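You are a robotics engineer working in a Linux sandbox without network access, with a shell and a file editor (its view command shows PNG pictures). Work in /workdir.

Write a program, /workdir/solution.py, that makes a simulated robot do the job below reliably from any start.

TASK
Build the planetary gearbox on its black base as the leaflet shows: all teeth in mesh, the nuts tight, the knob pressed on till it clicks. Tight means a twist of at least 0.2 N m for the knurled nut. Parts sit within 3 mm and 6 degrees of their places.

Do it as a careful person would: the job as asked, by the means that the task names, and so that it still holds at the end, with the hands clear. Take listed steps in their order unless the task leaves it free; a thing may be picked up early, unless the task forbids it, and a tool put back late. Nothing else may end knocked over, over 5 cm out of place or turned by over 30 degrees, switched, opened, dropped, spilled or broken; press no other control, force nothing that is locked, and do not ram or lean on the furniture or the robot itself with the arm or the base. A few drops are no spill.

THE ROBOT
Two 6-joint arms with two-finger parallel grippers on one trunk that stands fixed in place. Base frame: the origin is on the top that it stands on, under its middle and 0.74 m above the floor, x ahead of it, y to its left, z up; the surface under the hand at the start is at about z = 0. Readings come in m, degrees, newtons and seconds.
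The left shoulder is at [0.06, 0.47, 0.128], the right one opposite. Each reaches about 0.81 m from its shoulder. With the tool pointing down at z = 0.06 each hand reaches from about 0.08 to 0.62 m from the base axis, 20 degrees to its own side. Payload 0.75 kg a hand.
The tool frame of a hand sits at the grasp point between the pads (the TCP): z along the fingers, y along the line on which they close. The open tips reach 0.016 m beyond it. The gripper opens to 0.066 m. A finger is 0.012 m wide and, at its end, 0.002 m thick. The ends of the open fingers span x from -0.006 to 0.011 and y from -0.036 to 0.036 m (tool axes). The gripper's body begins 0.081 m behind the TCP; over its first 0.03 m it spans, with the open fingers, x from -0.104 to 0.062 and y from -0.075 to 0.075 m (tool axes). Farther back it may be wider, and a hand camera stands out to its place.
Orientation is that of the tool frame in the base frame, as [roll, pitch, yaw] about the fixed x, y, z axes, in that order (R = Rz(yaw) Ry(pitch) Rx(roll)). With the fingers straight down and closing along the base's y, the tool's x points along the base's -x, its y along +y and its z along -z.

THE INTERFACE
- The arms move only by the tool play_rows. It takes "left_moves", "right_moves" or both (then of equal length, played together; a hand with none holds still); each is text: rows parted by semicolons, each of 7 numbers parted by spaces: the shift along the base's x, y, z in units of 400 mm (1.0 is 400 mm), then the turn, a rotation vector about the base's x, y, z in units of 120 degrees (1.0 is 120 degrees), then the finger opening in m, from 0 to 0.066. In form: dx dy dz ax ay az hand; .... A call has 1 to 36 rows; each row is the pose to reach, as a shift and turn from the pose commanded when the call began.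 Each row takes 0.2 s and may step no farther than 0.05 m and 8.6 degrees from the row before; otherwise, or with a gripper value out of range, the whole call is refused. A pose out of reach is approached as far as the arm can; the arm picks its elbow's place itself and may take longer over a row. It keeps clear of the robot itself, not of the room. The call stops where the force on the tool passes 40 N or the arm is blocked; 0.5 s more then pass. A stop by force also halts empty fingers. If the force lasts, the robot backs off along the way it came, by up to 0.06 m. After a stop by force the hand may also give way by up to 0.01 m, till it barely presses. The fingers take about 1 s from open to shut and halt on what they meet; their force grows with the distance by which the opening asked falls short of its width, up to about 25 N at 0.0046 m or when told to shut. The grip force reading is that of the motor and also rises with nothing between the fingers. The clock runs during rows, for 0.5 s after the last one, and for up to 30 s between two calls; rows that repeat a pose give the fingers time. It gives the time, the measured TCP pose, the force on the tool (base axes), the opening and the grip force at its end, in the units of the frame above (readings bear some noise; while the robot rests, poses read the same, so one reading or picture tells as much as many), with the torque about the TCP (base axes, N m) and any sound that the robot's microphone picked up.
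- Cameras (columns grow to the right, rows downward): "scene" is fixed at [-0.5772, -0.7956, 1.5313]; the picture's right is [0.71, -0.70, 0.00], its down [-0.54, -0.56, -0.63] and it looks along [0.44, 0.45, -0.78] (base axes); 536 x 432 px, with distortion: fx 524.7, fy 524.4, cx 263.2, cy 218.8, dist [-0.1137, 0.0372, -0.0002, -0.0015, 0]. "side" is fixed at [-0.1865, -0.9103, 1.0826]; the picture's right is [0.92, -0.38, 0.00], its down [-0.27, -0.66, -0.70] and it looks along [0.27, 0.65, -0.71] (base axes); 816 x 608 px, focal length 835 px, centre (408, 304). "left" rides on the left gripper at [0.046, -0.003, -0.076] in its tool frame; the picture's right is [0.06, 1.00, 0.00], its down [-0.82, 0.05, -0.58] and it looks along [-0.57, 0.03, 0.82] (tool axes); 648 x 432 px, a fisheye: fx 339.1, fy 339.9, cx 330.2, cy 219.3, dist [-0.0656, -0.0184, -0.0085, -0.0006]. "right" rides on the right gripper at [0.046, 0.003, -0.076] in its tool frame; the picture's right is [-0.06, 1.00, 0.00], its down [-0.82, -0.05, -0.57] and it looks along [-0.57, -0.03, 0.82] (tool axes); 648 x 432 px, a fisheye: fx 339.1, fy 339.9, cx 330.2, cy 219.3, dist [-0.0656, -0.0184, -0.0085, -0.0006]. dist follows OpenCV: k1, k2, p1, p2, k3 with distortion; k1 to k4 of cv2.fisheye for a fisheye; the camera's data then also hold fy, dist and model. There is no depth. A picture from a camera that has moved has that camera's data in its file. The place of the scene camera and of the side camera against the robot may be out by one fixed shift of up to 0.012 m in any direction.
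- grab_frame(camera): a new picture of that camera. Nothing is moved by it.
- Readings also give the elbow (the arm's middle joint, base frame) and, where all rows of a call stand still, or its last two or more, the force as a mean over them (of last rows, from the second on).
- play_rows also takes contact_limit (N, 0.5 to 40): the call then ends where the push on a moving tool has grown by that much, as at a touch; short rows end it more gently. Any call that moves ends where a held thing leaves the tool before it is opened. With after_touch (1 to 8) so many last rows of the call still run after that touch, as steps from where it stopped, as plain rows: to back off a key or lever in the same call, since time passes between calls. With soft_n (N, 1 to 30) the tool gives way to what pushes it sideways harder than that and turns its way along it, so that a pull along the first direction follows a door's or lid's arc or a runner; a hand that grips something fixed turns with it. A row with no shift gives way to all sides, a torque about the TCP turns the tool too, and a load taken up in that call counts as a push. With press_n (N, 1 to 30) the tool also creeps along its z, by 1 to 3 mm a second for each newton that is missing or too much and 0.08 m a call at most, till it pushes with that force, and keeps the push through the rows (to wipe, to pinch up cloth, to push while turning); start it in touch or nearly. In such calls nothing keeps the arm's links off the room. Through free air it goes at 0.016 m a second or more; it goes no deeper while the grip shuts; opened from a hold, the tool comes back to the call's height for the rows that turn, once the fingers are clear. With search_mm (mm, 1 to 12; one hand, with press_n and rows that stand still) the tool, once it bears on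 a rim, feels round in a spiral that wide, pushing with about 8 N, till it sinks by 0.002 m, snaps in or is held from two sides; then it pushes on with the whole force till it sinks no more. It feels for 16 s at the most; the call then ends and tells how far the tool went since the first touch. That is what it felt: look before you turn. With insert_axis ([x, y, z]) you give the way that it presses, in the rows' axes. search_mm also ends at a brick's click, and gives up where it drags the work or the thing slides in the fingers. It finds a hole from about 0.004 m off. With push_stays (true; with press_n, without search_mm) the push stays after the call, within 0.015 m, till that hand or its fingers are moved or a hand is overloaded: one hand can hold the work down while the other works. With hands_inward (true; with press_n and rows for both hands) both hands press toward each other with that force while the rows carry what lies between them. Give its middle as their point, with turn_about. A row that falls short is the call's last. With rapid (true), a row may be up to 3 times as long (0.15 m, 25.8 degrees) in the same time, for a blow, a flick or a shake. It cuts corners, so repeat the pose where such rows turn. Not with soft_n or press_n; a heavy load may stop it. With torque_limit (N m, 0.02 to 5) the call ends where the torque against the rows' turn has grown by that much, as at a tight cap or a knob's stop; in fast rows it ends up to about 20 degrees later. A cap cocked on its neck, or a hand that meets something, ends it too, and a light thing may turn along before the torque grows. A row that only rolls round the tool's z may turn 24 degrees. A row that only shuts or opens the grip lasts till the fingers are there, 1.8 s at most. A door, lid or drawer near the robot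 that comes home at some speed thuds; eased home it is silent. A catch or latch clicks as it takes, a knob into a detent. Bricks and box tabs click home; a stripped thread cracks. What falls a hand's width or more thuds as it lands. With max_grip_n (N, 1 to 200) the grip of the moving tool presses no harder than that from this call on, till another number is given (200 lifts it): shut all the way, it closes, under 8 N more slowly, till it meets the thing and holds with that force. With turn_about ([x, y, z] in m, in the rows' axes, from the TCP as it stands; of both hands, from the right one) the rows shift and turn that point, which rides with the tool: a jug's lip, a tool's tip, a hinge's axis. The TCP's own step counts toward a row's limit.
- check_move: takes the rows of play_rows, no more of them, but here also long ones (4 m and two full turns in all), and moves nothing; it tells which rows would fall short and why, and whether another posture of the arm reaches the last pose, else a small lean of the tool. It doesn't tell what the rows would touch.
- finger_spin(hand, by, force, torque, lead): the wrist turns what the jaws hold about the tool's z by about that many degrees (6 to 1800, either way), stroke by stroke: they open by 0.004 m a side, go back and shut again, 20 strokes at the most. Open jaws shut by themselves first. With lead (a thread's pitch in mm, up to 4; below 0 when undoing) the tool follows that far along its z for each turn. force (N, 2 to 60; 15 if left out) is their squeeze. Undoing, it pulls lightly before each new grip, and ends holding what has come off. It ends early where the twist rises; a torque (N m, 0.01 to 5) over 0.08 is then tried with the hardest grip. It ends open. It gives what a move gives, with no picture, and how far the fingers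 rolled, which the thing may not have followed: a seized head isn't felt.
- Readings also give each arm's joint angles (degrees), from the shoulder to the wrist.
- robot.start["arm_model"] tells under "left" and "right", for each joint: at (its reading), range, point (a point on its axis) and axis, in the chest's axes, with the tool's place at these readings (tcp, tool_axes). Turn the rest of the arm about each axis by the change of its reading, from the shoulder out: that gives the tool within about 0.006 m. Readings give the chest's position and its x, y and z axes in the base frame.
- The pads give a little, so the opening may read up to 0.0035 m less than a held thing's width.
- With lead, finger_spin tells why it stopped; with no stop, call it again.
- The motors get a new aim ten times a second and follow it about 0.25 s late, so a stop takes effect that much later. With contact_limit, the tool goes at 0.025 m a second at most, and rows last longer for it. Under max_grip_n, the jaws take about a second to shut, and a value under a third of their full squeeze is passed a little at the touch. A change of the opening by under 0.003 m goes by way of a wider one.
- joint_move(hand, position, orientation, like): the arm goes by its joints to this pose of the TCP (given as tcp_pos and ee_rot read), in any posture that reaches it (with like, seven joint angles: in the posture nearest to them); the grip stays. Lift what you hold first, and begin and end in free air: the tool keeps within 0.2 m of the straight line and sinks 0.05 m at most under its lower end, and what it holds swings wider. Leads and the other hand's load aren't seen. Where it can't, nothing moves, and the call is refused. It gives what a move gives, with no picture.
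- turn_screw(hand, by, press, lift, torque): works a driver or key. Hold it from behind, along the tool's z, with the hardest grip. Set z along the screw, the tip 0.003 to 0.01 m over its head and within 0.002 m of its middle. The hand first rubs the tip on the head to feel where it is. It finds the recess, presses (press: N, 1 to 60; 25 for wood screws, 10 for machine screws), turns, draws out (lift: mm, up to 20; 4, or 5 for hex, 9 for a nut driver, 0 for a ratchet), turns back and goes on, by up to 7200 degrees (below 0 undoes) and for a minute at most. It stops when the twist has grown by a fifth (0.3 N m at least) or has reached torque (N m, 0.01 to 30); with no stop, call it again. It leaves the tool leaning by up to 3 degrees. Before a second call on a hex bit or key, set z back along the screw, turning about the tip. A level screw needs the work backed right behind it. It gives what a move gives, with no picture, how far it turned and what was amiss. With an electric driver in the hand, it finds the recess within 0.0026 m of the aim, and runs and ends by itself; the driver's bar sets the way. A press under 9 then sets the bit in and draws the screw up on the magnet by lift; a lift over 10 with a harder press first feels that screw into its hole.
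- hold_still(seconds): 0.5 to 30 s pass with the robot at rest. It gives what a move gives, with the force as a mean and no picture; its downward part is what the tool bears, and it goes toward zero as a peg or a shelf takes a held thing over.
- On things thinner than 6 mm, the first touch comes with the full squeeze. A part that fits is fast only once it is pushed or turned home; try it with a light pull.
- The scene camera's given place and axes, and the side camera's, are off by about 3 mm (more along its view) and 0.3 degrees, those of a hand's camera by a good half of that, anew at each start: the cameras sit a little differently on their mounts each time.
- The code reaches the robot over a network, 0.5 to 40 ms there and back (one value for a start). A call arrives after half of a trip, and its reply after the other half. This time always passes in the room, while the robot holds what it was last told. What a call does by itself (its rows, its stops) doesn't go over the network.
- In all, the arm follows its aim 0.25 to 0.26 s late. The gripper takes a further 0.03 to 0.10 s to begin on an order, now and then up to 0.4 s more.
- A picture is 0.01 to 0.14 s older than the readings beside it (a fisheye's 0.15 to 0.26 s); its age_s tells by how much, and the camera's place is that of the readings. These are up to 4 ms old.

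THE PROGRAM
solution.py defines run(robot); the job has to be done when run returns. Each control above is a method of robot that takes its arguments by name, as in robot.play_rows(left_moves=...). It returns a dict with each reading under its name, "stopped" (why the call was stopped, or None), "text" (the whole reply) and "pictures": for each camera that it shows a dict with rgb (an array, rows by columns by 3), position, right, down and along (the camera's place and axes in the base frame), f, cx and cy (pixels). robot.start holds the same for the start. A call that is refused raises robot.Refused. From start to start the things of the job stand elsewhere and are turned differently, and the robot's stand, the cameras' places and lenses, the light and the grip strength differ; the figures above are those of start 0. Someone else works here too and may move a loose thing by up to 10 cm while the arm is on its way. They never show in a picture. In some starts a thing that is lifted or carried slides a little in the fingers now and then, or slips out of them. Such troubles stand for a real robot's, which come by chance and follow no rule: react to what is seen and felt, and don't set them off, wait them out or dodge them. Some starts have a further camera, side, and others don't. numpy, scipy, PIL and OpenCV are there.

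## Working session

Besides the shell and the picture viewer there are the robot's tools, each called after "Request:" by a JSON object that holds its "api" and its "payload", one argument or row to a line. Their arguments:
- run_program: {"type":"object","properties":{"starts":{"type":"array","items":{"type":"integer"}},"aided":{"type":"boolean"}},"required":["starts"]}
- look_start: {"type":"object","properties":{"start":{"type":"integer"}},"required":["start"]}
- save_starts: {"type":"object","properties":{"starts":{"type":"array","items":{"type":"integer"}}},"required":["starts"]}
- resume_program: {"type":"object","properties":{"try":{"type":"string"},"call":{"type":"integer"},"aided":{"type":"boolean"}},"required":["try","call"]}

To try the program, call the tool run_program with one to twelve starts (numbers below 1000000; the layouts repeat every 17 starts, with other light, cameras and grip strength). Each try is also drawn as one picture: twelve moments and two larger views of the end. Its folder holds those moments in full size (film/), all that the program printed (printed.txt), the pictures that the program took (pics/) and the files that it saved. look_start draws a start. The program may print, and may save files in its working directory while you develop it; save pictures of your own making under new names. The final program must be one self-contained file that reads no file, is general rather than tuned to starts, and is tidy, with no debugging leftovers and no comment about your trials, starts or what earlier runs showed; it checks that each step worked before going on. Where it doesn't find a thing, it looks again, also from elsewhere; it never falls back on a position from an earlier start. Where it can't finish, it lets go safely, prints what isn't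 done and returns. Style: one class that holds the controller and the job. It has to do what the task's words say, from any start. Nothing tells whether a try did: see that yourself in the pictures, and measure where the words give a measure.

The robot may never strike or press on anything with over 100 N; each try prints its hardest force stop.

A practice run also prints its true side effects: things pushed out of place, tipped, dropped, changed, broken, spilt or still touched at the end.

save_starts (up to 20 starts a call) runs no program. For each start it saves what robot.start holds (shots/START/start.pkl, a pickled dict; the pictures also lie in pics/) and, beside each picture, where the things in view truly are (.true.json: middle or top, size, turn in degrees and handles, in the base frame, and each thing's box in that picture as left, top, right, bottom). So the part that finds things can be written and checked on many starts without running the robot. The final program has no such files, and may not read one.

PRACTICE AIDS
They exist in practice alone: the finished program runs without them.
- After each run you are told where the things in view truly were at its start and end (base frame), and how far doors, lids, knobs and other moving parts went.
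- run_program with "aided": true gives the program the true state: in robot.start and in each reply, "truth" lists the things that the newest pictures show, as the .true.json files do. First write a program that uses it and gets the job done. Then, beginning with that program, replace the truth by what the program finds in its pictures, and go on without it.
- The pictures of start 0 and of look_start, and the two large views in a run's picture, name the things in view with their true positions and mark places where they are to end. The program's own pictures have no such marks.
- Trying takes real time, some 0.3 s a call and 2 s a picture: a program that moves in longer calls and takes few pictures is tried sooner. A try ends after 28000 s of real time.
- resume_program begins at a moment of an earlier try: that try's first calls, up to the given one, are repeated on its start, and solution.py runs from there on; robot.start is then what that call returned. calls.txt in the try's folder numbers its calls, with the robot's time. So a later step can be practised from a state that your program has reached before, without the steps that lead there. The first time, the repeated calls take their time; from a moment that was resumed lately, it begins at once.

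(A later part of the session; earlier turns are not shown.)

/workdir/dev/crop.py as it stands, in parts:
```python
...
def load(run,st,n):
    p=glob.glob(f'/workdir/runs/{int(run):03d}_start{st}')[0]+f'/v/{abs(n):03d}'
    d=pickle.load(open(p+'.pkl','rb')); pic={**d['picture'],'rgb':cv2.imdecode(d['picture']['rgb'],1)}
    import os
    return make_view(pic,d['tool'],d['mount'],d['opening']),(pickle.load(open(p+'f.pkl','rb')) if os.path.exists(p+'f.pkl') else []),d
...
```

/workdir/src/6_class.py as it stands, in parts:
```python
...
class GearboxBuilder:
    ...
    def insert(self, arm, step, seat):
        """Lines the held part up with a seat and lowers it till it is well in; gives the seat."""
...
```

```bash
cd /workdir && cat src/1_geometry.py src/2_models.py
```

```text
"""Builds the two-stage planetary gearbox with two arms and their hand cameras.

Parts are found by colour and measured by fitting edge models to the pictures. The arms'
readings are corrected against the gearbox base, and each part is aimed at its seat from a
picture that shows both. Lengths are in metres, but the part drawings are in millimetres.
"""
from itertools import product
from types import SimpleNamespace as Bag

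import cv2
import numpy as np
from numpy import degrees as deg, pi, radians as rad
from numpy.linalg import norm
from scipy.ndimage import median_filter
from scipy.optimize import least_squares
from scipy.spatial.transform import Rotation

MM = 1e-3


# ---------------------------------------------------------------- poses

def rot_y(angle):
    c, s = np.cos(angle), np.sin(angle)
    return np.array([[c, 0, s], [0, 1, 0], [-s, 0, c]])


def rot_z(angle):
    c, s = np.cos(angle), np.sin(angle)
    return np.array([[c, -s, 0], [s, c, 0], [0, 0, 1]])


def rot_exp(vector):
    return cv2.Rodrigues(np.asarray(vector, float))[0]


def rot_log(matrix):
    return Rotation.from_matrix(matrix).as_rotvec()


def pose(rotation=np.eye(3), position=(0, 0, 0)):
    result = np.eye(4)
    result[:3, :3], result[:3, 3] = rotation, position
    return result


def upright(x=0.0, y=0.0, z=0.0, yaw=0.0):
    return pose(rot_z(yaw), (x, y, z))


def inverse(frame):
    return pose(frame[:3, :3].T, -frame[:3, :3].T @ frame[:3, 3])


def carry(frame, points):
    return np.asarray(points) @ frame[:3, :3].T + frame[:3, 3]


def raised(frame, height):
    return upright(z=height) @ frame


def yaw_of(frame):
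    return np.arctan2(frame[1, 0] - frame[0, 1], frame[0, 0] + frame[1, 1])


def tilt_of(frame):
    return np.arccos(np.clip(frame[2, 2], -1, 1))


def twist(start, end):
    """Shift and rotation vector from one pose to another."""
    return np.r_[end[:3, 3] - start[:3, 3], rot_log(end[:3, :3] @ start[:3, :3].T)]


def part_way(start, end, share):
    move = share * twist(start, end)
    return pose(rot_exp(move[3:]) @ start[:3, :3], start[:3, 3] + move[:3])


def nearest(frames, frame):
    return min(frames, key=lambda other: norm((other - frame)[:3] * [0.01, 0.01, 0.01, 1]))


def near(a, b, distance):
    """Whether two poses are within a distance, a degree counting as about a millimetre."""
    return norm(twist(a, b) * [1, 1, 1, 0.06, 0.06, 0.05]) < distance


def wrap(angle, period=2 * pi):
    return (angle + period / 2) % period - period / 2


def unit(angle):
    return np.stack([np.cos(angle), np.sin(angle)], -1)


def lean_for(held):
    """The hand's lean at which a part with this pose in the tool frame stands upright."""
    return np.arctan2(-held[0, 2], -held[2, 2])


def tool_pose(position, heading, lean=0.0):
    """Fingers down, the camera facing the heading, the tips leaning that way by lean."""
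    return pose(rot_z(heading) @ rot_y(pi - lean), position)


# ---------------------------------------------------------------- the robot's build

SHOULDERS = {"left": np.array([0.06, 0.47, 0.128]), "right": np.array([0.06, -0.47, 0.128])}
UPPER_ARM, FOREARM, WRIST = np.array([0.06, 0, 0.3]), 0.3, 0.1997
JOINT_LOW, JOINT_HIGH = rad([-170, -70, 24, -100, 14, -165]), rad([170, 66, 170, 100, 120, 165])
STICTION = rad([0.10, 0.95, 0.22, 0.12, 0.14, 0.12])  # how far each joint trails its aim
OPEN = 0.066
TIP = np.array([3.7, 0, 15.3]) * MM  # middle of the fingertips in the tool frame
NUT_TIP = np.array([2.4, 0, 15.3]) * MM  # a nut is turned nearer the axis that the hand rolls about
PINCH = TIP - [0, 0, 4 * MM]  # where a part pivots between the fingers
SIGHT = rot_y(rad(-26))  # its z is the hand camera's line of sight to that point
FINGER_EDGES = np.array([[(18.43, 24.2, -35), (8.58, 1.73, 15.29)],
                         [(-1.11, 0, 15.37), (-24.96, 6.62, -50)],
                         [(8.58, 0, 15.3), (-1.11, 0, 15.37)]]) * MM
FINGER_OUTLINE = np.array([(8.58, 0, 15.3), (8.58, 1.73, 15.29), (18.43, 24.2, -35),
                           (28.5, 25, -46.7), (29, 60, -47), (0, 60, -80), (-29.4, 7.8, -62),
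                           (-1.11, 0, 15.37)]) * MM


def forward(shoulder, q):
    turn = rot_z(q[0]) @ rot_y(q[1])
    elbow = shoulder + turn @ UPPER_ARM
    turn = turn @ rot_y(q[2])
    wrist = elbow + FOREARM * turn[:, 2]
    turn = turn @ rot_z(q[3]) @ rot_y(q[4]) @ rot_z(q[5])
    return pose(turn, wrist + WRIST * turn[:, 2])


def backward(shoulder, tool):
    """Joint angles for a tool pose; a pose out of reach gives a stretched elbow."""
    wrist = tool[:3, 3] - WRIST * tool[:3, 2] - shoulder
    upper, kink = norm(UPPER_ARM), np.arctan2(UPPER_ARM[0], UPPER_ARM[2])
    span = min(norm(wrist), upper + FOREARM - 1e-9)
    waist = np.arctan2(wrist[1], wrist[0])
    lift = np.arctan2(norm(wrist[:2]), wrist[2]) - kink
    lift -= np.arccos((upper ** 2 + span ** 2 - FOREARM ** 2) / (2 * upper * span))
    elbow = pi + kink - np.arccos((upper ** 2 + FOREARM ** 2 - span ** 2) / (2 * upper * FOREARM))
    m = (rot_z(waist) @ rot_y(lift + elbow)).T @ tool[:3, :3]
    return np.array([waist, lift, elbow, np.arctan2(m[1, 2], m[0, 2]), tilt_of(m),
                     np.arctan2(m[2, 1], -m[2, 0])])


def jacobian(shoulder, q):
    here = forward(shoulder, q)
    return np.array([twist(here, forward(shoulder, q + 1e-5 * e)) for e in np.eye(6)]).T / 1e-5


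def joint_margin(q):
    return min((q - JOINT_LOW).min(), (JOINT_HIGH - q).min())


def both_fingers(points, opening):
    return [(points + [0, opening / 2, 0]) * [1, side, 1] for side in (1, -1)]


def block_points(x, y, z, spacing=7.5):
    """Points over the front face of a block with these bounds, and along its back edges."""
    x, y = (np.linspace(*span, 2 + int(np.ptp(span) / spacing)) for span in (x, y))
    return np.array([*product(x, y, z[:1]), *product(x[[0, -1]], y[::2], z[1:])])


FINGER_POINTS = np.vstack([
    *np.linspace([(8.6, 0, 15.3), (8.6, 2, 15.3), (-1.1, 0, 15.3), (-1.1, 2, 15.3)],
                 [(18.5, 5, -35), (18.5, 24.5, -35), (-19.5, 5, -35), (-19.5, 24.5, -35)], 8),
    block_points((-27, 27), (6, 27), (-47, -65))]) * MM
PALM_POINTS = np.vstack([block_points((-32, 32), (-75, 75), (-81, -110)),
                         block_points((38, 62), (-18, 18), (-70, -105)),
                         block_points((-108, -40), (-24, 24), (-86, -135))]) * MM


def hand_points(opening):
    """Points on the outside of the hand, in the tool frame."""
    return np.vstack(both_fingers(FINGER_POINTS, opening) + [PALM_POINTS])


# ---------------------------------------------------------------- the parts' drawings (mm)

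def circle(radius, count=40, at=(0, 0)):
    return unit(np.arange(count) * 2 * pi / count) * radius / np.cos(pi / count) + at


def arc(radius, first, last, count, at=(0, 0)):
    return unit(np.linspace(first, last, count)) * radius + at


def between(a, b, count):
    return np.linspace(a, b, count + 1)[1:-1]


def around(piece, count):
    return np.vstack([np.asarray(piece) @ rot_z(2 * pi * k / count)[:2, :2].T
                      for k in range(count)])


def spider(reach, radius, notch, count):
    """Three arms with round ends."""
    corner = unit(pi / 3) * notch
    away = corner - [reach, 0]
    angle = np.arctan2(away[1], away[0]) - np.arccos(radius / norm(away))
    end = arc(radius, -angle, angle, 11, (reach, 0))
    return around(np.vstack([[corner * [1, -1]], between(corner * [1, -1], end[0], count), end,
                             between(end[-1], corner, count)]), 3)


def lugged_circle(radius, reach, lug):
    angle = np.arcsin(lug / radius)
    end, wall = arc(lug, -pi / 2, pi / 2, 11, (reach, 0)), arc(radius, angle, 2 * pi / 3 - angle, 34)
    return around(np.vstack([between(wall[0] * [1, -1], end[0], 2), end,
                             between(end[-1], wall[0], 2), wall]), 3)


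def wall(heights, loops, trust=1.0):
    """A side surface through level loops, from foot to top; trust weighs its edges in a fit."""
    return Bag(corners=np.array([np.c_[loop, np.full(len(loop), z)]
                                 for z, loop in zip(heights, loops)]), trust=trust)


def plate(foot, top, outline, trust=1.0):
    return wall((foot, top), (outline, outline), trust)


def drum(foot, top, radius, bevels=(0, 0), at=(0, 0), trust=1.0):
    profile = sorted({(foot, radius - bevels[0]), (foot + abs(bevels[0]), radius),
                      (top - abs(bevels[1]), radius), (top, radius - bevels[1])})
    return wall([z for z, _ in profile],
                [circle(r, 16 + int(1.4 * radius), at) for _, r in profile], trust)


def bore(foot, top, radius, bevel=0, at=(0, 0), trust=1.0):
    return Bag(corners=drum(foot, top, radius, (-bevel, -bevel), at).corners[:, ::-1], trust=trust)


def teeth(foot, top, flank, count, trust=1.0, roof=1.35):
    """A piece for each tooth; flank lists radii and half widths, and both ends are roofed."""
    outline = np.vstack([np.array(flank) * [1, -1], flank[::-1]])
    loops = np.array([outline * [1, width] for width in (0.15, 1, 1, 0.15)])
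    return [[wall((foot, foot + roof, top - roof, top), loops @ rot_z(yaw)[:2, :2].T, trust)]
            for yaw in np.arange(count) * 2 * pi / count]


def edge_samples(side):
    """Rows of point, span and the normals of the two faces, along the convex edges of a wall."""
    here, after = side.corners, np.roll(side.corners, -1, 1)
    faces = np.cross(after[:-1] - here[1:], after[1:] - here[:-1])
    faces /= norm(faces, axis=2)[..., None]
    up = 0 * faces[:1] + [0, 0, 1]
    rows = [*np.dstack([(here + after) / 2, after - here, np.r_[faces, up], np.r_[-up, faces]])]
    for low, high, face in zip(here, here[1:], faces):
        count = max(1, int((high - low)[0, 2] / 3 + 0.77))
        rows += [np.c_[low + (high - low) * (k + 0.5) / count, (high - low) / count,
                       np.roll(face, 1, 0), face] for k in range(count)]
    rows = np.vstack(rows)
    rows[:, 3:6] *= side.trust
    return rows[(np.cross(rows[:, 6:9], rows[:, 9:]) * rows[:, 3:6]).sum(1) > 1e-4]


def solid(*pieces, cell=0.25):
    """Edge samples and height maps of a set of pieces, each an outer wall and those of its holes."""
    corners = np.vstack([piece[0].corners.reshape(-1, 3) for piece in pieces])
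    radius = norm(corners[:, :2], axis=1).max()
    half = int(radius / cell) + 3
    low = np.full((2 * half + 1,) * 2, 9, "f4")
    high = -low
    for outer, *holes in pieces:
        for loop in np.vstack(np.linspace(outer.corners[:-1], outer.corners[1:], 3)):
            loops = [loop] + [hole.corners[1] for hole in holes]
            loops = [np.round((each[:, :2] / cell + half) * 16).astype("i4") for each in loops]
            inside = np.nonzero(cv2.fillPoly(np.zeros(low.shape, "u1"), loops, 1, shift=4) > 0)
            low[inside] = np.minimum(low[inside], loop[0, 2] * MM)
            high[inside] = np.maximum(high[inside], loop[0, 2] * MM)
    rows = np.vstack([edge_samples(side) for piece in pieces for side in piece])
    length = norm(rows[:, 3:6], axis=1)
    return Bag(point=rows[:, :3] * MM, tangent=rows[:, 3:6] / length[:, None], length=length * MM,
               normal=rows[:, 6:9], other_normal=rows[:, 9:], radius=radius * MM,
               height=corners[:, 2].max() * MM, low=low, high=high, half=half, cell=cell * MM)


STUDS, PINS = around([(65, 0)], 3), around([(30, 0)], 3)
TOOTH = [(11.5, 2.03), (14.5, 2.02), (17, 0.75)]
RING_TOOTH = [(43.15, 1.05), (45.5, 1.85), (48.3, 3.8)]

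SHAPES = {
    "base": solid(
        [plate(0, 5.8, around(np.linspace([74.7, -74.7], [74.7, 74.7], 31)[:-1], 4), 0.8)],
        [drum(5.8, 16, 40, trust=0)],
        [drum(16, 30, 74.85), bore(16, 30, 16.47)],
        *[[drum(5.8, 8.8, 4.8, at=at, trust=0.7)] for at in around([(66, 66)], 4)],
        *[[drum(30, 99.9, 3.75, (0, 1.5), at)] for at in STUDS], cell=0.4),
    "bush": solid(
        [drum(0, 14, 16.1, (1, 0)), bore(0, 16, 10.25, 0.4)],
        [drum(14, 16, 20), bore(14, 16, 10.6, trust=0)]),
    "output carrier": solid(
        [drum(0, 14.6, 9.9, (1, 0))],
        [plate(14.6, 19.5, spider(30, 7.85, 12.9, 8))],
        *[[drum(19.5, 34.8, 3.8, (0, 0.8), at)] for at in PINS]),
    "middle carrier": solid(
        [drum(0, 19, 11.7, trust=0.5)], *teeth(0, 19, TOOTH, 12),
        [plate(19, 23, spider(30, 7.85, 12.9, 8))],
        *[[drum(23, 38.3, 3.8, (0, 0.8), at)] for at in PINS]),
    "ring": solid(
        [plate(0, 24, lugged_circle(56.03, 65, 9.4)), bore(0, 24, 48.3),
         *[bore(0, 24, 4.45, at=at) for at in STUDS]],
        *teeth(0, 24, RING_TOOTH, 36, trust=0.4)),
    "planet": solid(
        [drum(0, 16, 11.7), bore(0, 16, 4.13, 0.4)], *teeth(0, 16, TOOTH, 12)),
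    "sun": solid(
        [drum(0, 16, 11.7)], *teeth(0, 16, TOOTH, 12),
        [drum(16, 40, 5.9)], [drum(40, 51.3, 4.4)]),
    "cover": solid(
        [plate(0, 6, spider(65, 11, 12.75, 16)), bore(0, 6, 6.3),
         *[bore(0, 6, 4.43, at=at) for at in STUDS]],
        [drum(6, 18, 15.9), bore(6, 18, 6.3)]),
    "nut": solid(
        [drum(0, 7, 7.9, trust=0.6), bore(0, 7, 5, trust=0)],
        [drum(6, 15, 12.8, trust=0.3), bore(0, 16, 4.06)],
        [wall((14, 15), (circle(6, 34), circle(12.8, 34)), 0.5), bore(14, 15, 5, trust=0)]),
    "knob": solid(
        [drum(0, 18, 11.3)], [drum(18, 30, 21.6, (1, 1.1))], [drum(29, 30, 20.6, trust=0.6)]),
}


# period: the turn (degrees) after which a part looks the same; hue: its range against the
# table's colour, None for white and steel; patch: the outer and inner radius (mm) that it fills.
LOOKS = {
    "ring": Bag(period=120, hue=(-170, -115), patch=(57, 42)),
    "output carrier": Bag(period=120, hue=(85, 145), patch=(20, 0)),
    "middle carrier": Bag(period=120, hue=(21, 44), patch=(20, 0)),
    "bush": Bag(period=0, hue=(27, 52), patch=(20, 0)),
    "sun": Bag(period=30, hue=(42, 68), patch=(16, 0)),
    "knob": Bag(period=0, hue=(-20, 20), patch=(22, 0)),
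    "cover": Bag(period=120, hue=None, patch=(14, 0)),
    "planet": Bag(period=30, hue=None, patch=(14, 0)),
    "nut": Bag(period=0, hue=None, patch=(14, 0)),
}


def turns_of(kind, step):
    """Turns about the part's axis, step degrees apart, that cover all its looks."""
    period = LOOKS[kind].period or 1
    return [upright(yaw=yaw) for yaw in rad(wrap(np.arange(0, period, step), period))]


# How each part is pinched: the fingertips' middle (radius, angles round the axis and height; the
# fingers close along that radius), the width between them and their room on the way in (mm).
GRIPS = {
    "bush": Bag(radius=0, angles=[0], height=10.5, width=40, room=24),
    "output carrier": Bag(radius=11.6, angles=[0], height=15.5, width=52.5, room=13.5),
    "middle carrier": Bag(radius=11.6, angles=[0], height=19, width=52.5, room=13.5),
    "ring": Bag(radius=49.5, angles=range(25, 100, 10), height=15, width=13.3, room=18),
    "planet": Bag(radius=0, angles=[15], height=10, width=33, room=18),
    "sun": Bag(radius=0, angles=[0], height=21, width=11.5, room=22),
    "cover": Bag(radius=0, angles=range(0, 120, 15), height=10.5, width=31.8, room=18),
    "nut": Bag(radius=0, angles=[0], height=5.5, width=26, room=18),
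    "knob": Bag(radius=0, angles=[0], height=20, width=41, room=21),
}


def grip_pose(kind, angle, side, lean):
    """The tool's pose in the frame of a part that it grips."""
    grip = GRIPS[kind]
    tips = np.r_[unit(angle) * grip.radius, grip.height] * MM
    return tool_pose(tips, angle + side * pi / 2, lean) @ pose(position=-TIP)


# How a part that falls over comes to lie: its tilts (degrees), and the point (x, z) and the
# width (mm) at which it is then pinched along the axis of that tilt.
FALLS = {
    "bush": Bag(tilts=(73, 180), pinch=(0, 15), width=40),
    "output carrier": Bag(tilts=(46, 105, 180), pinch=(-29, 17), width=16),
    "middle carrier": Bag(tilts=(71, 105, 180), pinch=(-29, 21), width=16),
    "planet": Bag(tilts=(90,), pinch=(0, 9), width=33),
    "sun": Bag(tilts=(90, 109), pinch=(0, 30), width=11.5),
    "nut": Bag(tilts=(50, 90, 180), pinch=(0, 10.5), width=26),
    "knob": Bag(tilts=(60, 90, 180), pinch=(0, 24), width=41),
}


def half_period(kind):
    return upright(yaw=rad(LOOKS[kind].period / 2))


def righting_grip(kind, heading, lean):
    """The tool's pose in the frame of a fallen part that it grips."""
    x, z = FALLS[kind].pinch
    return (inverse(half_period(kind)) @ tool_pose((x * MM, 0, z * MM), heading, lean)
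            @ pose(position=-PINCH))


def foot_of(kind, frame):
    """The point under a part's middle, at the height of its lowest edge."""
    shape = SHAPES[kind]
    return np.r_[carry(frame, (0, 0, shape.height / 2))[:2], carry(frame, shape.point)[:, 2].min()]


def resting_poses(kind):
    """The ways in which a part can rest with its foot at the origin, the upright one first."""
    fallen = [pose(rot_y(rad(tilt))) @ half_period(kind)
              for tilt in (FALLS[kind].tilts if kind in FALLS else ())]
    return [np.eye(4)] + [pose(position=-foot_of(kind, frame)) @ frame for frame in fallen]


def alike(kind, frame):
    """The poses in which a part is no different from the part at this pose."""
    frames = [frame]
    if kind == "planet" and tilt_of(frame) > 0.1:
        frames.append(frame @ pose(rot_y(pi), (0, 0, SHAPES[kind].height)))
    return [each @ upright(yaw=yaw) for each in frames
            for yaw in rad(np.arange(0, 360, LOOKS[kind].period or 15))]
```

```bash
cd /workdir && cat dev/hooks.py && cat dev/brief.sh && ls runs | tail -20
```

```text
# ---- dev hooks
import time as _time, traceback as _tb, pickle as _pk, os as _os, copy as _copy
cv2.setNumThreads(1)
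np.set_printoptions(suppress=True, linewidth=200, formatter={'float_kind': lambda x: '%.1f' % x})
_LOG = open('dev.txt', 'w', buffering=1); _os.makedirs('v', exist_ok=True)
_CUR = Bag(n=0, fits=[], depth=0, view=None, best={})
def _log(*a): print(' ' * _CUR.depth, *a, file=_LOG)
def _ls(s): return ' '.join(sorted(p.kind[:2] + ('' if tilt_of(p.pose) < .1 else '@%.0f' % deg(tilt_of(p.pose))) + ('?' if p.quality < .42 else '') for p in s.loose))
def _p(T): return f'{T[:3,3]*1e3}r{deg(rot_log(T[:3,:3]))}'
def _tw(a, b): t = twist(a, b); return f'{t[:3]*1e3}r{deg(t[3:])}'
_refine0 = refine
def refine(view, bodies, frame, *a, **k):
    f = _refine0(view, bodies, frame, *a, **k); kind = bodies[0][0]
    if view is _CUR.view and f.quality > _CUR.best.get(kind, (0, 0, -1))[2]: _CUR.best[kind] = (kind, f.pose @ bodies[0][1], f.quality, f.support)
    return f
def _q(kind):
    b = _CUR.best.pop(kind, None)
    if b is None: return 'q-'
    _CUR.fits.append(b[:3]); _pk.dump(_CUR.fits, open(f'v/{_CUR.n:03d}f.pkl', 'wb'))
    return f'#{_CUR.n} q{b[2]:.2f}/{b[3]:.0f}'
class _Robot:
    def __init__(s, robot): s.r = robot; s.start = robot.start; s.Refused = robot.Refused; s.calls = 0
    def __getattr__(s, name):
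        def f(**k):
            r = getattr(s.r, name)(**k); s.calls += 1
            x = [l for l in r['text'].split('\n') if l.strip() and not l.startswith(('t:', 'left_', 'right_', 'chest', 'left joints', 'right joints')) and 'stops so far' not in l]
            if name not in ('grab_frame', 'hold_still') and (x or r['stopped']) or 'heard' in r['text']: _log('!!', name, r.get('t'), ' | '.join(x).replace('; the commanded pose is now the measured one', '').replace(', approached as far as the arm can', '').replace(' (the readings are from after the stop)', ''))
            return r
        return f
class Dev(GearboxBuilder):
    ctx = ''; goal = None
    def play(s, arm, aims, **o):
        r = super().play(arm, aims, **o)
        if s.ctx in ('lower',) and arm.held: _log('.', (carry(s.tool(arm), arm.held.pose[:3, 3]) - carry(s.goal, arm.held.pose[:3, 3])) * 1e3, 'p', s.push(arm) * 1e3, 'F', np.array(s.reading[arm.name + '_force']))
        return r
    def lower(s, arm, goal, *a, **k):
        s.goal = goal; return super().lower(arm, goal, *a, **k)
    def look(s, arm):
        shot = s.snap(arm); v = s.view_of(shot); _CUR.n += 1; _CUR.fits = []; _CUR.view = v; _CUR.best = {}
        pic = {**shot.picture, 'rgb': cv2.imencode('.png', shot.picture['rgb'])[1]}
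        _pk.dump(dict(picture=pic, tool=v.tool, mount=arm.mount, opening=shot.opening, hand=arm.name, base=s.base, arm=arm, built=s.built, rotor=s.rotor, loose=s.loose, held=arm.held, truth=s.reading.get('truth')), open(f'v/{_CUR.n:03d}.pkl', 'wb'))
        s.check_grip(arm); return v
    def dump(s):
        _pk.dump({k: v for k, v in vars(s).items() if k not in ('robot', 'reading')}, open(f'v/state{s.robot.calls:04d}.pkl', 'wb'))
def _wrap(name, after=lambda s, r, *a, **k: r, quiet=False, before=None):
    f = getattr(Dev, name, None)
    if f is None: return
    def g(s, *a, **k):
        if not quiet: _log(f'{name} t={s.reading["t"]:.0f} c={s.robot.calls}', *[x if isinstance(x, str) else getattr(x, 'name', getattr(x, 'kind', '')) for x in a if isinstance(x, (str, Bag))])
        was = before(s, *a, **k) if before else None
        _CUR.depth += not quiet; c = s.robot.calls; old = s.ctx; s.ctx = name
        try: r = f(s, *a, **k)
        except (InterruptedError, RuntimeError) as e:
            if not hasattr(e, 'told'): _log('!!INT', name, s.reading['t'], e)
            e.told = 1; raise
        finally: _CUR.depth -= not quiet; s.ctx = old
        s.was = was; x = after(s, r, *a, **k)
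        if x is not None: _log(f'={name}' + (f'[{s.robot.calls-c}]' if s.robot.calls > c else ''), x)
        return r
    setattr(Dev, name, g)
_wrap('get_bearings', lambda s, r: (_p(s.base), [str(deg(a.error)) for a in s.arms], _ls(s)))
_wrap('plan', lambda s, r, *a, **k: r and f'{r.arm.name} cost {r.cost:.0f} from {r.part.pose[:2,3]*1e3} lean {deg(np.arctan2(r.grip[2,0],-r.grip[2,2]))*-1:.0f} q {deg(backward(r.arm.shoulder, r.tool)).astype(int)} tilt{deg(tilt_of(r.part.pose)):.0f} {r.direct}', True)
_wrap('settle', lambda s, r, arm, goal, ac, h, point=TIP, *a, **k: _tw(goal @ pose(position=point), s.tool(arm) @ pose(position=point)) if ac < 1.1 else None, True)
_wrap('sight_loose', lambda s, r, view, part, *a: f'{_q(part.kind)} {_tw(s.was, part.pose)} z{foot_of(part.kind, part.pose)[2]*1e3:.1f} tilt{deg(tilt_of(part.pose)):.0f}', True, lambda s, view, part, *a: part.pose.copy())
_wrap('sight_held', lambda s, r, arm, view: f'{_q(arm.held.kind)} {_p(pose(position=-PINCH)@arm.held.pose@inverse(s.was)@pose(position=PINCH))} gap {s.gap(arm)*1e3:.1f}', True, lambda s, arm, view: arm.held.pose.copy())
_wrap('sight_stack', lambda s, r, arm, view: f'{_q("base")} {_tw(s.was, arm.base)}' + (f' part {_p(inverse(arm.base)@view.tool@arm.held.pose)[:-1].split("r")[0]} tilt {deg(tilt_of(inverse(arm.base)@view.tool@arm.held.pose)):.1f}' if arm.held else ''), True, lambda s, arm, view: arm.base.copy())
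_wrap('sight_rotor', lambda s, r, arm, view: f'{_q(s.rotor[0].kind)} {_p(s.rotor[0].pose)}', True)
_wrap('lower', lambda s, r, *a, **k: None)
_wrap('inspect', lambda s, r, arm, part, *a: f'#{_CUR.n} q{r.quality:.2f}/{r.support:.0f} {_p(r.pose)}')
_wrap('sight_seated', lambda s, r, arm, part, *a: f'{_q(part.kind)} {_p(r.pose)}', True)
_wrap('fingers', lambda s, r, arm, o: f'{o*1e3:.1f} -> {s.gap(arm)*1e3:.1f} {s.reading[arm.name+"_grasp_force"]}N {(s.tool(arm) - s.was)[:3,3]*1e3}' if o < s.gap(arm) - .002 else None, True, lambda s, arm, o: s.tool(arm))
_wrap('pick'); _wrap('insert', lambda s, r, *a, **k: r is not None)
_wrap('fit_part', lambda *a, **k: None, False, lambda s, *a, **k: s.dump())
_wrap('let_go'); _wrap('open_place', lambda s, r, arm: f'{r[:3,3]*1e3} lean {deg(lean_for(arm.held.pose)):.0f} q {deg(backward(arm.shoulder, r)).astype(int)}', True); _wrap('carry_over', lambda s, r, arm, *a: deg(s.joints(arm)).astype(int), True); _wrap('hunt', lambda s, r, *a: _ls(s) if s.robot.calls > s.was else None, True, lambda s, *a: s.robot.calls)
_wrap('look_for', lambda s, r, *a: _ls(s), True)
def _main(d): d.work()
def run(robot):
    d = Dev(_Robot(robot)); t0 = _time.time()
    try: _main(d)
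    except Exception: _log(_tb.format_exc()); print(_tb.format_exc()[-150:])
    finally: print('built', len(d.built), 'real %.0f cpu %.0f' % (_time.time() - t0, _time.process_time()))
def _truth(s, name, z=.03): return [(x['centre'], x['yaw'], x['tilt']) for x in s.reading.get('truth') or [] if name in x['name'] and x['centre'][2] > z]
_wrap('roll', lambda s, r, arm, o, a, *x, **k: f'{deg(a):.0f} {r} {s.tool(arm)[:3,3]*1e3} ax{deg(s.tool(arm)[:2,2])} q5 {deg(s.joints(arm)[5]):.1f} gap {s.gap(arm)*1e3:.1f} T{s.reading[arm.name+"_wrist_torque"]} F{s.reading[arm.name+"_force"]} {_truth(s,"nut")}', True)
_wrap('screw'); _wrap('press')
def _resume(d, path):
    vars(d).update(_pk.loads(path))
#!/bin/bash
# one line per part
for f in "$@"; do echo "== $f"; awk '
function out(){ if(k!="") printf "%s t%s c%s lean%s picks%d lowers%d stops%d %s %s\n",k,t,c,lean,p,l,st,ins,x }
/^ fit_part/{out(); k=$4; t=substr($2,3); c=substr($3,3); p=0;l=0;st=0;ins="";x="";lean=""}
/=plan/{for(i=1;i<=NF;i++) if($i=="lean") lean=lean" "substr($2,1,1)$(i+1)}
/^ *pick t/{p++} /^ *lower t/{l++} /force on the tool passed/{st++} /!!INT/{$1="";x=x" <"$0">"} /out of reach/{x=x" OOR"} /thud/{x=x" THUD"} /=open_place/{x=x" DOWN"} /^ *tamp t/{x=x" TAMP"}
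/=screw|=press/{x=x" "$1$2}
/=inspect/{$1="";ins=$0}
/Error/{x=x" "$0}
END{out()}' $f/dev.txt; done
020_start3
020_start5
021_start1
021_start11
021_start15
021_start16
021_start18
021_start23
021_start6
021_start9
022_start12
022_start16
023_start1
023_start15
023_start34
023_start36
023_start38
023_start41
023_start44
023_start6
```

```bash
cd /workdir && dev/brief.sh runs/023_* | awk '/^==/ || /</ || /DOWN|THUD|OOR/ || !/picks1 lowers1 stops0/' | cut -c1-220
```

```text
== runs/023_start1
bush t65 c54 lean l0 l0 picks2 lowers1 stops0  #9 q0.84/368 [0.0 0.1 0.0]r[-0.1 0.3 0.1]  < pick 84.7 the bush is not where it was>
planet t538 c418 lean r-24 picks1 lowers2 stops0  #80 q0.66/383 [-0.0 0.2 0.6]r[-1.3 0.3 2.6] 
== runs/023_start15
planet t300 c230 lean l-8 l16 l-16 l-16 l-16 l-16 l-8 l-8 l-16 l-8 l0 l0 l-24 r24 picks14 lowers59 stops0  #43 q0.28/136 [0.0 0.0 14.5]r[-0.3 0.1 -11.0]  < lower 330.8 the planet is not between the fingers> < insert 528.
== runs/023_start34
ring t169 c127 lean r0 r0 l0 picks3 lowers1 stops0  #27 q0.63/1185 [-0.1 -0.0 0.1]r[-0.2 0.0 0.0]  < carry_over 188.6 the ring sits badly in the fingers> DOWN < pick 224.9 the ring is not between the fingers>
planet t280 c207 lean r0 l0 picks2 lowers1 stops0  #43 q0.73/368 [-0.1 -0.1 1.5]r[0.9 0.3 -1.2]  < settle 308.3 the planet is not between the fingers>
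planet t421 c314 lean l8 l8 l8 picks3 lowers13 stops0  #92 q0.64/377 [0.0 -0.2 3.9]r[-0.8 -0.3 0.8]  < insert 597.5 the planet does not go in> DOWN < insert 791.4 the planet does not go in> DOWN
planet t1104 c865 lean l-75 l-75 l-75 l-75 l-75 r45 l85 r45 l85 r45 l85 r45 l85 r45 picks14 lowers0 stops0   OOR OOR OOR < pick 1189.5 the way of the left hand is barred> OOR OOR OOR < pick 1203.8 the way of the left han
== runs/023_start36
ring t167 c127 lean r0 r0 picks2 lowers1 stops0  #22 q0.60/1010 [-0.1 0.0 0.4]r[-0.2 -0.1 -0.0]  < pick 174.8 the ring is not where it was>
nut t892 c670 lean r0 r0 r8 picks3 lowers1 stops0  #131 q0.57/157 [-0.1 0.0 -0.2]r[0.0 -1.0 -0.1]  < pick 909.1 the nut is not between the fingers> < pick 924.9 the nut has moved>
nut t1176 c863 lean r-175 r8 r-175 r8 r-170 r8 r-170 r-8 r-180 r-175 r-175 r-175 r8 r-180 picks14 lowers0 stops2   < pick 1188.6 the nut has moved> < pick 1202.3 the nut has moved> DOWN < pick 1257.2 the nut has moved> <
== runs/023_start38
planet t438 c345 lean l-16 l-16 l-16 r0 r0 r0 picks6 lowers15 stops5  #122 q0.42/238 [-0.4 0.4 1.4]r[-2.1 -2.1 -5.1]  < insert 684.2 the planet does not go in> DOWN < settle 757.4 the left hand does not get to its place>
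planet t1237 c964 lean l8 l-24 l-24 picks3 lowers6 stops6  #155 q0.39/126 [-0.0 0.0 -0.9]r[0.1 -0.6 -1.7]  OOR < insert 1290.8 the planet does not go in> DOWN < insert 1450.9 the planet does not go in> DOWN
planet t1552 c1189 lean picks0 lowers0 stops0   < fit_part 1766.7 no planet is to be found within reach>
== runs/023_start41
== runs/023_start44
sun t571 c446 lean r8 picks1 lowers2 stops0  #85 q0.57/380 [0.4 -0.5 -1.9]r[0.4 0.3 -0.9] 
cover t660 c514 lean l-8 l8 picks2 lowers1 stops0  #94 q0.55/664 [-0.3 0.2 0.8]r[0.2 -0.4 0.3]  < pick 670.0 the cover is not where it was>
== runs/023_start6
output t126 c95 lean l0 l0 picks2 lowers1 stops0  #16 q0.60/424 [-0.1 0.2 1.8]r[1.5 0.3 0.0]  < pick 134.7 the output carrier is not where it was>
ring t486 c386 lean l0 l0 picks2 lowers1 stops0  #59 q0.50/961 [0.1 0.1 0.2]r[-0.1 -0.5 -0.1]  < pick 498.3 the ring is not where it was>
sun t690 c547 lean l24 picks1 lowers3 stops0  #93 q0.44/227 [-0.1 -0.2 -1.7]r[2.1 0.4 1.9] 
nut t860 c681 lean r0 l0 picks2 lowers1 stops0  #120 q0.50/143 [-0.3 -0.1 1.5]r[0.2 -1.2 -0.3]  < pick 875.0 the nut is not where it was>
nut t1109 c845 lean r-8 r8 picks2 lowers1 stops0  #140 q0.52/150 [0.1 -0.0 -0.5]r[0.1 0.6 0.3]  < pick 1124.0 the nut is not where it was>
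```

```bash
cd /workdir && awk '/fit_part t=300 /{p=1} p' runs/023_start15/dev.txt | head -70 | cut -c1-200
```

```text
 fit_part t=300 c=230 planet
  =plan left cost 10 from [115.9 326.3] lean -8 q [-69 -15 150   1  53   6] tilt0 True
  pick t=300 c=230 left planet
   =sight_loose #35 q0.66/449 [-0.1 -0.5 1.0]r[0.0 0.0 0.6] z1.1 tilt0
   =sight_loose #36 q0.66/586 [0.2 0.0 1.1]r[0.0 0.0 -0.1] z2.1 tilt0
   =settle[3] [0.6 -0.2 0.9]r[0.1 -0.2 0.0]
   =fingers[1] 23.0 -> 32.3 30.1N [0.3 -0.5 0.5]
   =sight_held #37 q0.43/339 [-0.1 -0.1 4.4]r[-0.5 -7.4 0.8] gap 31.7
  =carry_over[1] [-59  35  56  13  95  62]
  insert t=322 c=245 left planet
   =sight_held #38 q0.69/546 [0.4 0.1 -1.3]r[0.6 0.4 0.1] gap 31.7
   =sight_rotor #38 q0.61/369 [0.1 0.3 17.5]r[-0.0 -0.0 -179.1]
   =sight_stack #38 q0.64/1441 [-0.1 0.5 -0.7]r[0.1 0.1 -0.2] part [14.8 26.2 108.9] tilt 1.2
   =sight_held #39 q0.73/571 [0.0 0.0 -0.1]r[-0.0 0.1 -0.0] gap 31.7
   =sight_rotor #39 q0.56/462 [0.1 0.4 17.5]r[-0.0 -0.0 -178.7]
   =sight_stack #39 q0.62/1664 [-0.3 -0.2 -0.2]r[0.0 0.1 0.1] part [15.2 25.9 62.8] tilt 0.6
   lower t=326 c=250 left
    . [0.7 1.3 18.3] p [-0.4 -0.8 3.8] F [8.5 -15.2 4.9]
    . [0.8 1.0 18.1] p [-1.1 -1.8 1.1] F [7.3 -12.1 6.5]
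    !! play_rows 330.8 stopped in row 3 (left hand): the held thing left the tool
    !!INT lower 330.8 the planet is not between the fingers
  inspect t=336 c=256 left planet
   =sight_rotor #40 q0.45/723 [0.3 0.5 17.5]r[0.0 0.0 179.8]
   =sight_stack #40 q0.65/1908 [0.4 0.4 0.4]r[-0.2 0.1 -0.0]
   =sight_seated[2] #40 q0.24/131 [-0.2 0.1 4.4]r[-0.4 -0.3 13.1]
   =sight_rotor #41 q0.45/594 [0.1 0.3 17.5]r[0.0 0.0 179.8]
   =sight_stack #41 q0.64/1884 [-0.4 0.3 -0.2]r[0.1 0.3 -0.1]
   =sight_seated[2] #41 q0.27/116 [0.0 -0.2 1.7]r[1.4 -0.0 2.5]
   =sight_rotor #42 q0.46/491 [0.1 0.3 17.5]r[-0.0 -0.0 -179.6]
   =sight_stack #42 q0.64/1823 [-0.0 0.1 -0.2]r[0.0 -0.1 0.1]
   =sight_seated[2] #42 q0.26/97 [0.0 0.0 -2.0]r[-0.3 -0.0 6.1]
   =sight_rotor #43 q0.47/622 [0.0 0.4 17.5]r[0.0 0.0 179.7]
   =sight_stack #43 q0.63/1968 [-0.2 -0.4 0.4]r[0.0 0.0 0.1]
   =sight_seated[2] #43 q0.28/136 [0.0 0.0 14.5]r[-0.3 0.1 -11.0]
  =inspect[11] #43 q0.28/136 [0.0 0.0 14.5]r[-0.3 0.1 -11.0]
  let_go t=348 c=267 left
  =look_for[3] co kn mi nu nu? nu? pl pl pl ri su
  =plan left cost 15 from [164.7 -135.2] lean 16 q [-79  49  52   0  61   0] tilt0 True
  pick t=354 c=273 left planet
   =sight_loose #45 q0.61/446 [-0.3 0.2 0.7]r[0.0 0.0 0.4] z0.7 tilt0
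   =sight_loose #46 q0.55/511 [-0.0 0.2 0.5]r[0.0 0.0 -0.1] z1.2 tilt0
   =settle[8] [-0.1 0.8 -0.6]r[0.2 -0.1 -0.2]
   =fingers[1] 23.0 -> 32.1 30.2N [0.1 -0.1 0.7]
   =sight_held #47 q0.51/406 [0.2 -0.0 0.1]r[-0.0 -0.0 0.1] gap 32.1
  =carry_over[2] [ -57   37   50   12  100 -115]
  insert t=386 c=295 left planet
   =sight_held #48 q0.52/402 [0.2 0.0 -0.1]r[0.0 -0.4 -0.1] gap 32.1
   =sight_rotor #48 q0.52/292 [0.0 -0.2 17.5]r[0.0 0.0 179.8]
   =sight_stack #48 q0.56/1054 [-0.2 -0.9 0.6]r[-0.6 0.0 0.2] part [15.1 19.0 119.0] tilt 2.5
   =sight_held #49 q0.52/403 [-0.2 -0.0 -0.3]r[0.5 -4.8 0.1] gap 32.1
   =sight_rotor #49 q0.43/430 [-0.2 0.2 17.5]r[-0.0 -0.0 -177.4]
   =sight_stack #49 q0.59/1143 [-0.1 0.0 -0.4]r[-0.2 -0.3 -0.2] part [19.0 25.9 66.2] tilt 4.7
   =sight_held #50 q0.46/348 [0.1 0.0 -0.2]r[0.9 -4.1 0.1] gap 32.1
   =sight_rotor #50 q0.50/506 [0.2 -0.6 17.5]r[-0.0 -0.0 -169.3]
   =sight_stack #50 q0.57/1133 [0.2 0.3 -0.0]r[0.1 0.0 0.1] part [15.6 26.8 63.8] tilt 4.1
   =sight_held #51 q0.49/367 [-0.0 0.0 -0.1]r[-0.0 -0.3 0.3] gap 32.1
   =sight_rotor #51 q0.55/632 [-0.3 -0.8 17.5]r[-0.0 -0.0 -169.1]
   =sight_stack #51 q0.58/1064 [0.1 -0.3 0.0]r[0.2 -0.3 -0.1] part [11.4 26.9 61.6] tilt 0.2
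   lower t=413 c=319 left
    . [1.7 -0.8 24.1] p [-1.8 0.8 -2.5] F [7.8 -10.4 2.1]
    . [-0.7 0.3 17.8] p [0.3 -0.0 1.8] F [8.9 -12.0 1.8]
    . [-0.1 0.9 15.2] p [-0.2 -0.2 -0.8] F [6.7 -10.2 14.8]
    . [0.1 0.9 15.1] p [-0.4 -1.4 -3.7] F [3.8 -4.5 15.2]
    . [0.2 0.9 15.2] p [-0.6 -1.6 -5.1] F [-3.0 8.0 7.0]
    . [0.7 0.5 15.5] p [-1.3 -2.8 -5.4] F [-5.9 12.4 6.8]
    . [1.0 0.1 15.6] p [-1.5 -1.1 0.0] F [9.5 -11.8 7.3]
    . [0.6 0.6 15.6] p [-1.4 -0.5 0.1] F [11.2 -12.7 6.0]
    . [0.5 0.7 15.5] p [-0.7 -0.2 -2.8] F [-4.7 7.8 4.3]
    . [0.1 1.1 15.5] p [-0.0 -0.6 -5.0] F [-6.0 9.9 6.6]
    . [0.2 0.8 15.5] p [-0.9 -1.1 -5.0] F [-4.5 9.1 5.6]
```

```bash
cd /workdir && cat dev/show.py dev/crop.py; python dev/show.py "23/15:37,39,40,41,42,43" 0.8 3; python - <<'E'
import pickle,sys
sys.path.insert(0,'/workdir')
for n in (39,40,41,43,48,51):
    try:
        d=pickle.load(open(f'runs/023_start15/v/{n:03d}.pkl','rb'))
    except Exception as e: print(e); continue
    print(n,[(x['name'],x['centre'],x['yaw'],x['tilt']) for x in d['truth'] if ('planet' in x['name'] or 'carrier' in x['name'] or 'base' in x['name']) ])
E
```

```text
# show.py run n1,n2.. [zoom|c(rop)] [cols]
exec(open('/workdir/dev/lib.py').read())
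def load(run,n):
    d=Bag(**pickle.load(open(glob.glob(f'/workdir/runs/{run}/v/{n:03d}.pkl')[0],'rb'))); d.picture['rgb']=cv2.imdecode(d.picture['rgb'],1)
    d.view=make_view(d.picture,d.tool,d.mount,d.opening); f=glob.glob(f'/workdir/runs/{run}/v/{n:03d}f.pkl'); d.fits=pickle.load(open(f[0],'rb')) if f else []
    return d
if __name__=='__main__':
    ims=[];lab=[]; zoom=float(sys.argv[2]) if len(sys.argv)>2 else .8
    for spec in sys.argv[1].split():
        run,ns=spec.split(':'); run='%03d_start%s'%(int(run.split('/')[0]),run.split('/')[1])
        for n in ns.split(','):
            d=load(run,abs(int(n))); best={}
            for k,T,q in sorted(d.fits,key=lambda f:f[2]): best[k]=T
            ims.append(overlay(d.view,list(best.items()) if int(n)>0 else [],zoom=zoom)); lab.append(run[9:]+':'+n)
    mont(ims,int(sys.argv[3]) if len(sys.argv)>3 else min(3,len(ims)),labels=lab)
import sys; sys.path.insert(0,'/workdir/dev')
from lib import *
def load(run,st,n):
    p=glob.glob(f'/workdir/runs/{int(run):03d}_start{st}')[0]+f'/v/{abs(n):03d}'
    d=pickle.load(open(p+'.pkl','rb')); pic={**d['picture'],'rgb':cv2.imdecode(d['picture']['rgb'],1)}
    import os
    return make_view(pic,d['tool'],d['mount'],d['opening']),(pickle.load(open(p+'f.pkl','rb')) if os.path.exists(p+'f.pkl') else []),d
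if __name__=='__main__':
    ims=[]
    for spec in sys.argv[1].split():
        rs,ns=spec.split(':')
        for n in map(int,ns.split(',')):
            v,f,d=load(*rs.split('/'),n); ims.append(overlay(v,[f[0][:2]],size=int(sys.argv[2])))
    c=int(sys.argv[3]); ims+=[0*ims[0]]*(-len(ims)%c)
    cv2.imwrite('/tmp/m.png',np.vstack([np.hstack(ims[i:i+c]) for i in range(0,len(ims),c)]))
39 [('output carrier', [0.352, 0.057, 0.035], 61.0, 0), ('middle carrier', [0.352, -0.174, 0.019], 92.0, 0), ('planet gear', [0.363, 0.076, 0.069], -137.0, 1), ('planet gear', [0.364, 0.025, 0.045], 99.0, 0), ('planet gear', [0.318, 0.05, 0.045], -47.0, 0), ('planet gear', [0.171, -0.136, 0.008], 175.0, 0), ('planet gear', [0.177, -0.37, 0.008], 9.0, 0), ('planet gear', [0.248, -0.147, 0.008], 119.0, 0)]
40 [('output carrier', [0.352, 0.057, 0.035], 60.0, 0), ('middle carrier', [0.352, -0.174, 0.019], 92.0, 0), ('planet gear', [0.357, 0.076, 0.054], -137.0, 49), ('planet gear', [0.363, 0.025, 0.045], 102.0, 0), ('planet gear', [0.319, 0.051, 0.045], -42.0, 0), ('planet gear', [0.171, -0.136, 0.008], 175.0, 0), ('planet gear', [0.177, -0.37, 0.008], 9.0, 0), ('planet gear', [0.248, -0.147, 0.008], 119.0, 0)]
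41 [('output carrier', [0.352, 0.057, 0.035], 60.0, 0), ('middle carrier', [0.352, -0.174, 0.019], 92.0, 0), ('planet gear', [0.357, 0.076, 0.054], -137.0, 49), ('planet gear', [0.363, 0.025, 0.045], 102.0, 0), ('planet gear', [0.319, 0.051, 0.045], -42.0, 0), ('planet gear', [0.171, -0.136, 0.008], 175.0, 0), ('planet gear', [0.177, -0.37, 0.008], 9.0, 0), ('planet gear', [0.248, -0.147, 0.008], 119.0, 0)]
43 [('output carrier', [0.352, 0.057, 0.035], 60.0, 0), ('middle carrier', [0.352, -0.174, 0.019], 92.0, 0), ('planet gear', [0.357, 0.076, 0.054], -137.0, 49), ('planet gear', [0.363, 0.025, 0.045], 102.0, 0), ('planet gear', [0.319, 0.051, 0.045], -42.0, 0), ('planet gear', [0.171, -0.136, 0.008], 175.0, 0), ('planet gear', [0.177, -0.37, 0.008], 9.0, 0), ('planet gear', [0.248, -0.147, 0.008], 119.0, 0)]
48 [('output carrier', [0.352, 0.057, 0.035], 60.0, 0), ('middle carrier', [0.352, -0.174, 0.019], 92.0, 0), ('planet gear', [0.357, 0.076, 0.054], -137.0, 49), ('planet gear', [0.363, 0.025, 0.045], 102.0, 0), ('planet gear', [0.319, 0.051, 0.045], -42.0, 0), ('planet gear', [0.364, 0.071, 0.127], -46.0, 3), ('planet gear', [0.177, -0.37, 0.008], 9.0, 0), ('planet gear', [0.248, -0.147, 0.008], 119.0, 0)]
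51 [('output carrier', [0.35, 0.057, 0.035], 71.0, 0), ('middle carrier', [0.352, -0.174, 0.019], 92.0, 0), ('planet gear', [0.357, 0.079, 0.045], -156.0, 0), ('planet gear', [0.367, 0.027, 0.045], 84.0, 0), ('planet gear', [0.318, 0.045, 0.045], -68.0, 0), ('planet gear', [0.359, 0.078, 0.069], -37.0, 2), ('planet gear', [0.177, -0.37, 0.008], 9.0, 0), ('planet gear', [0.248, -0.147, 0.008], 119.0, 0)]
```

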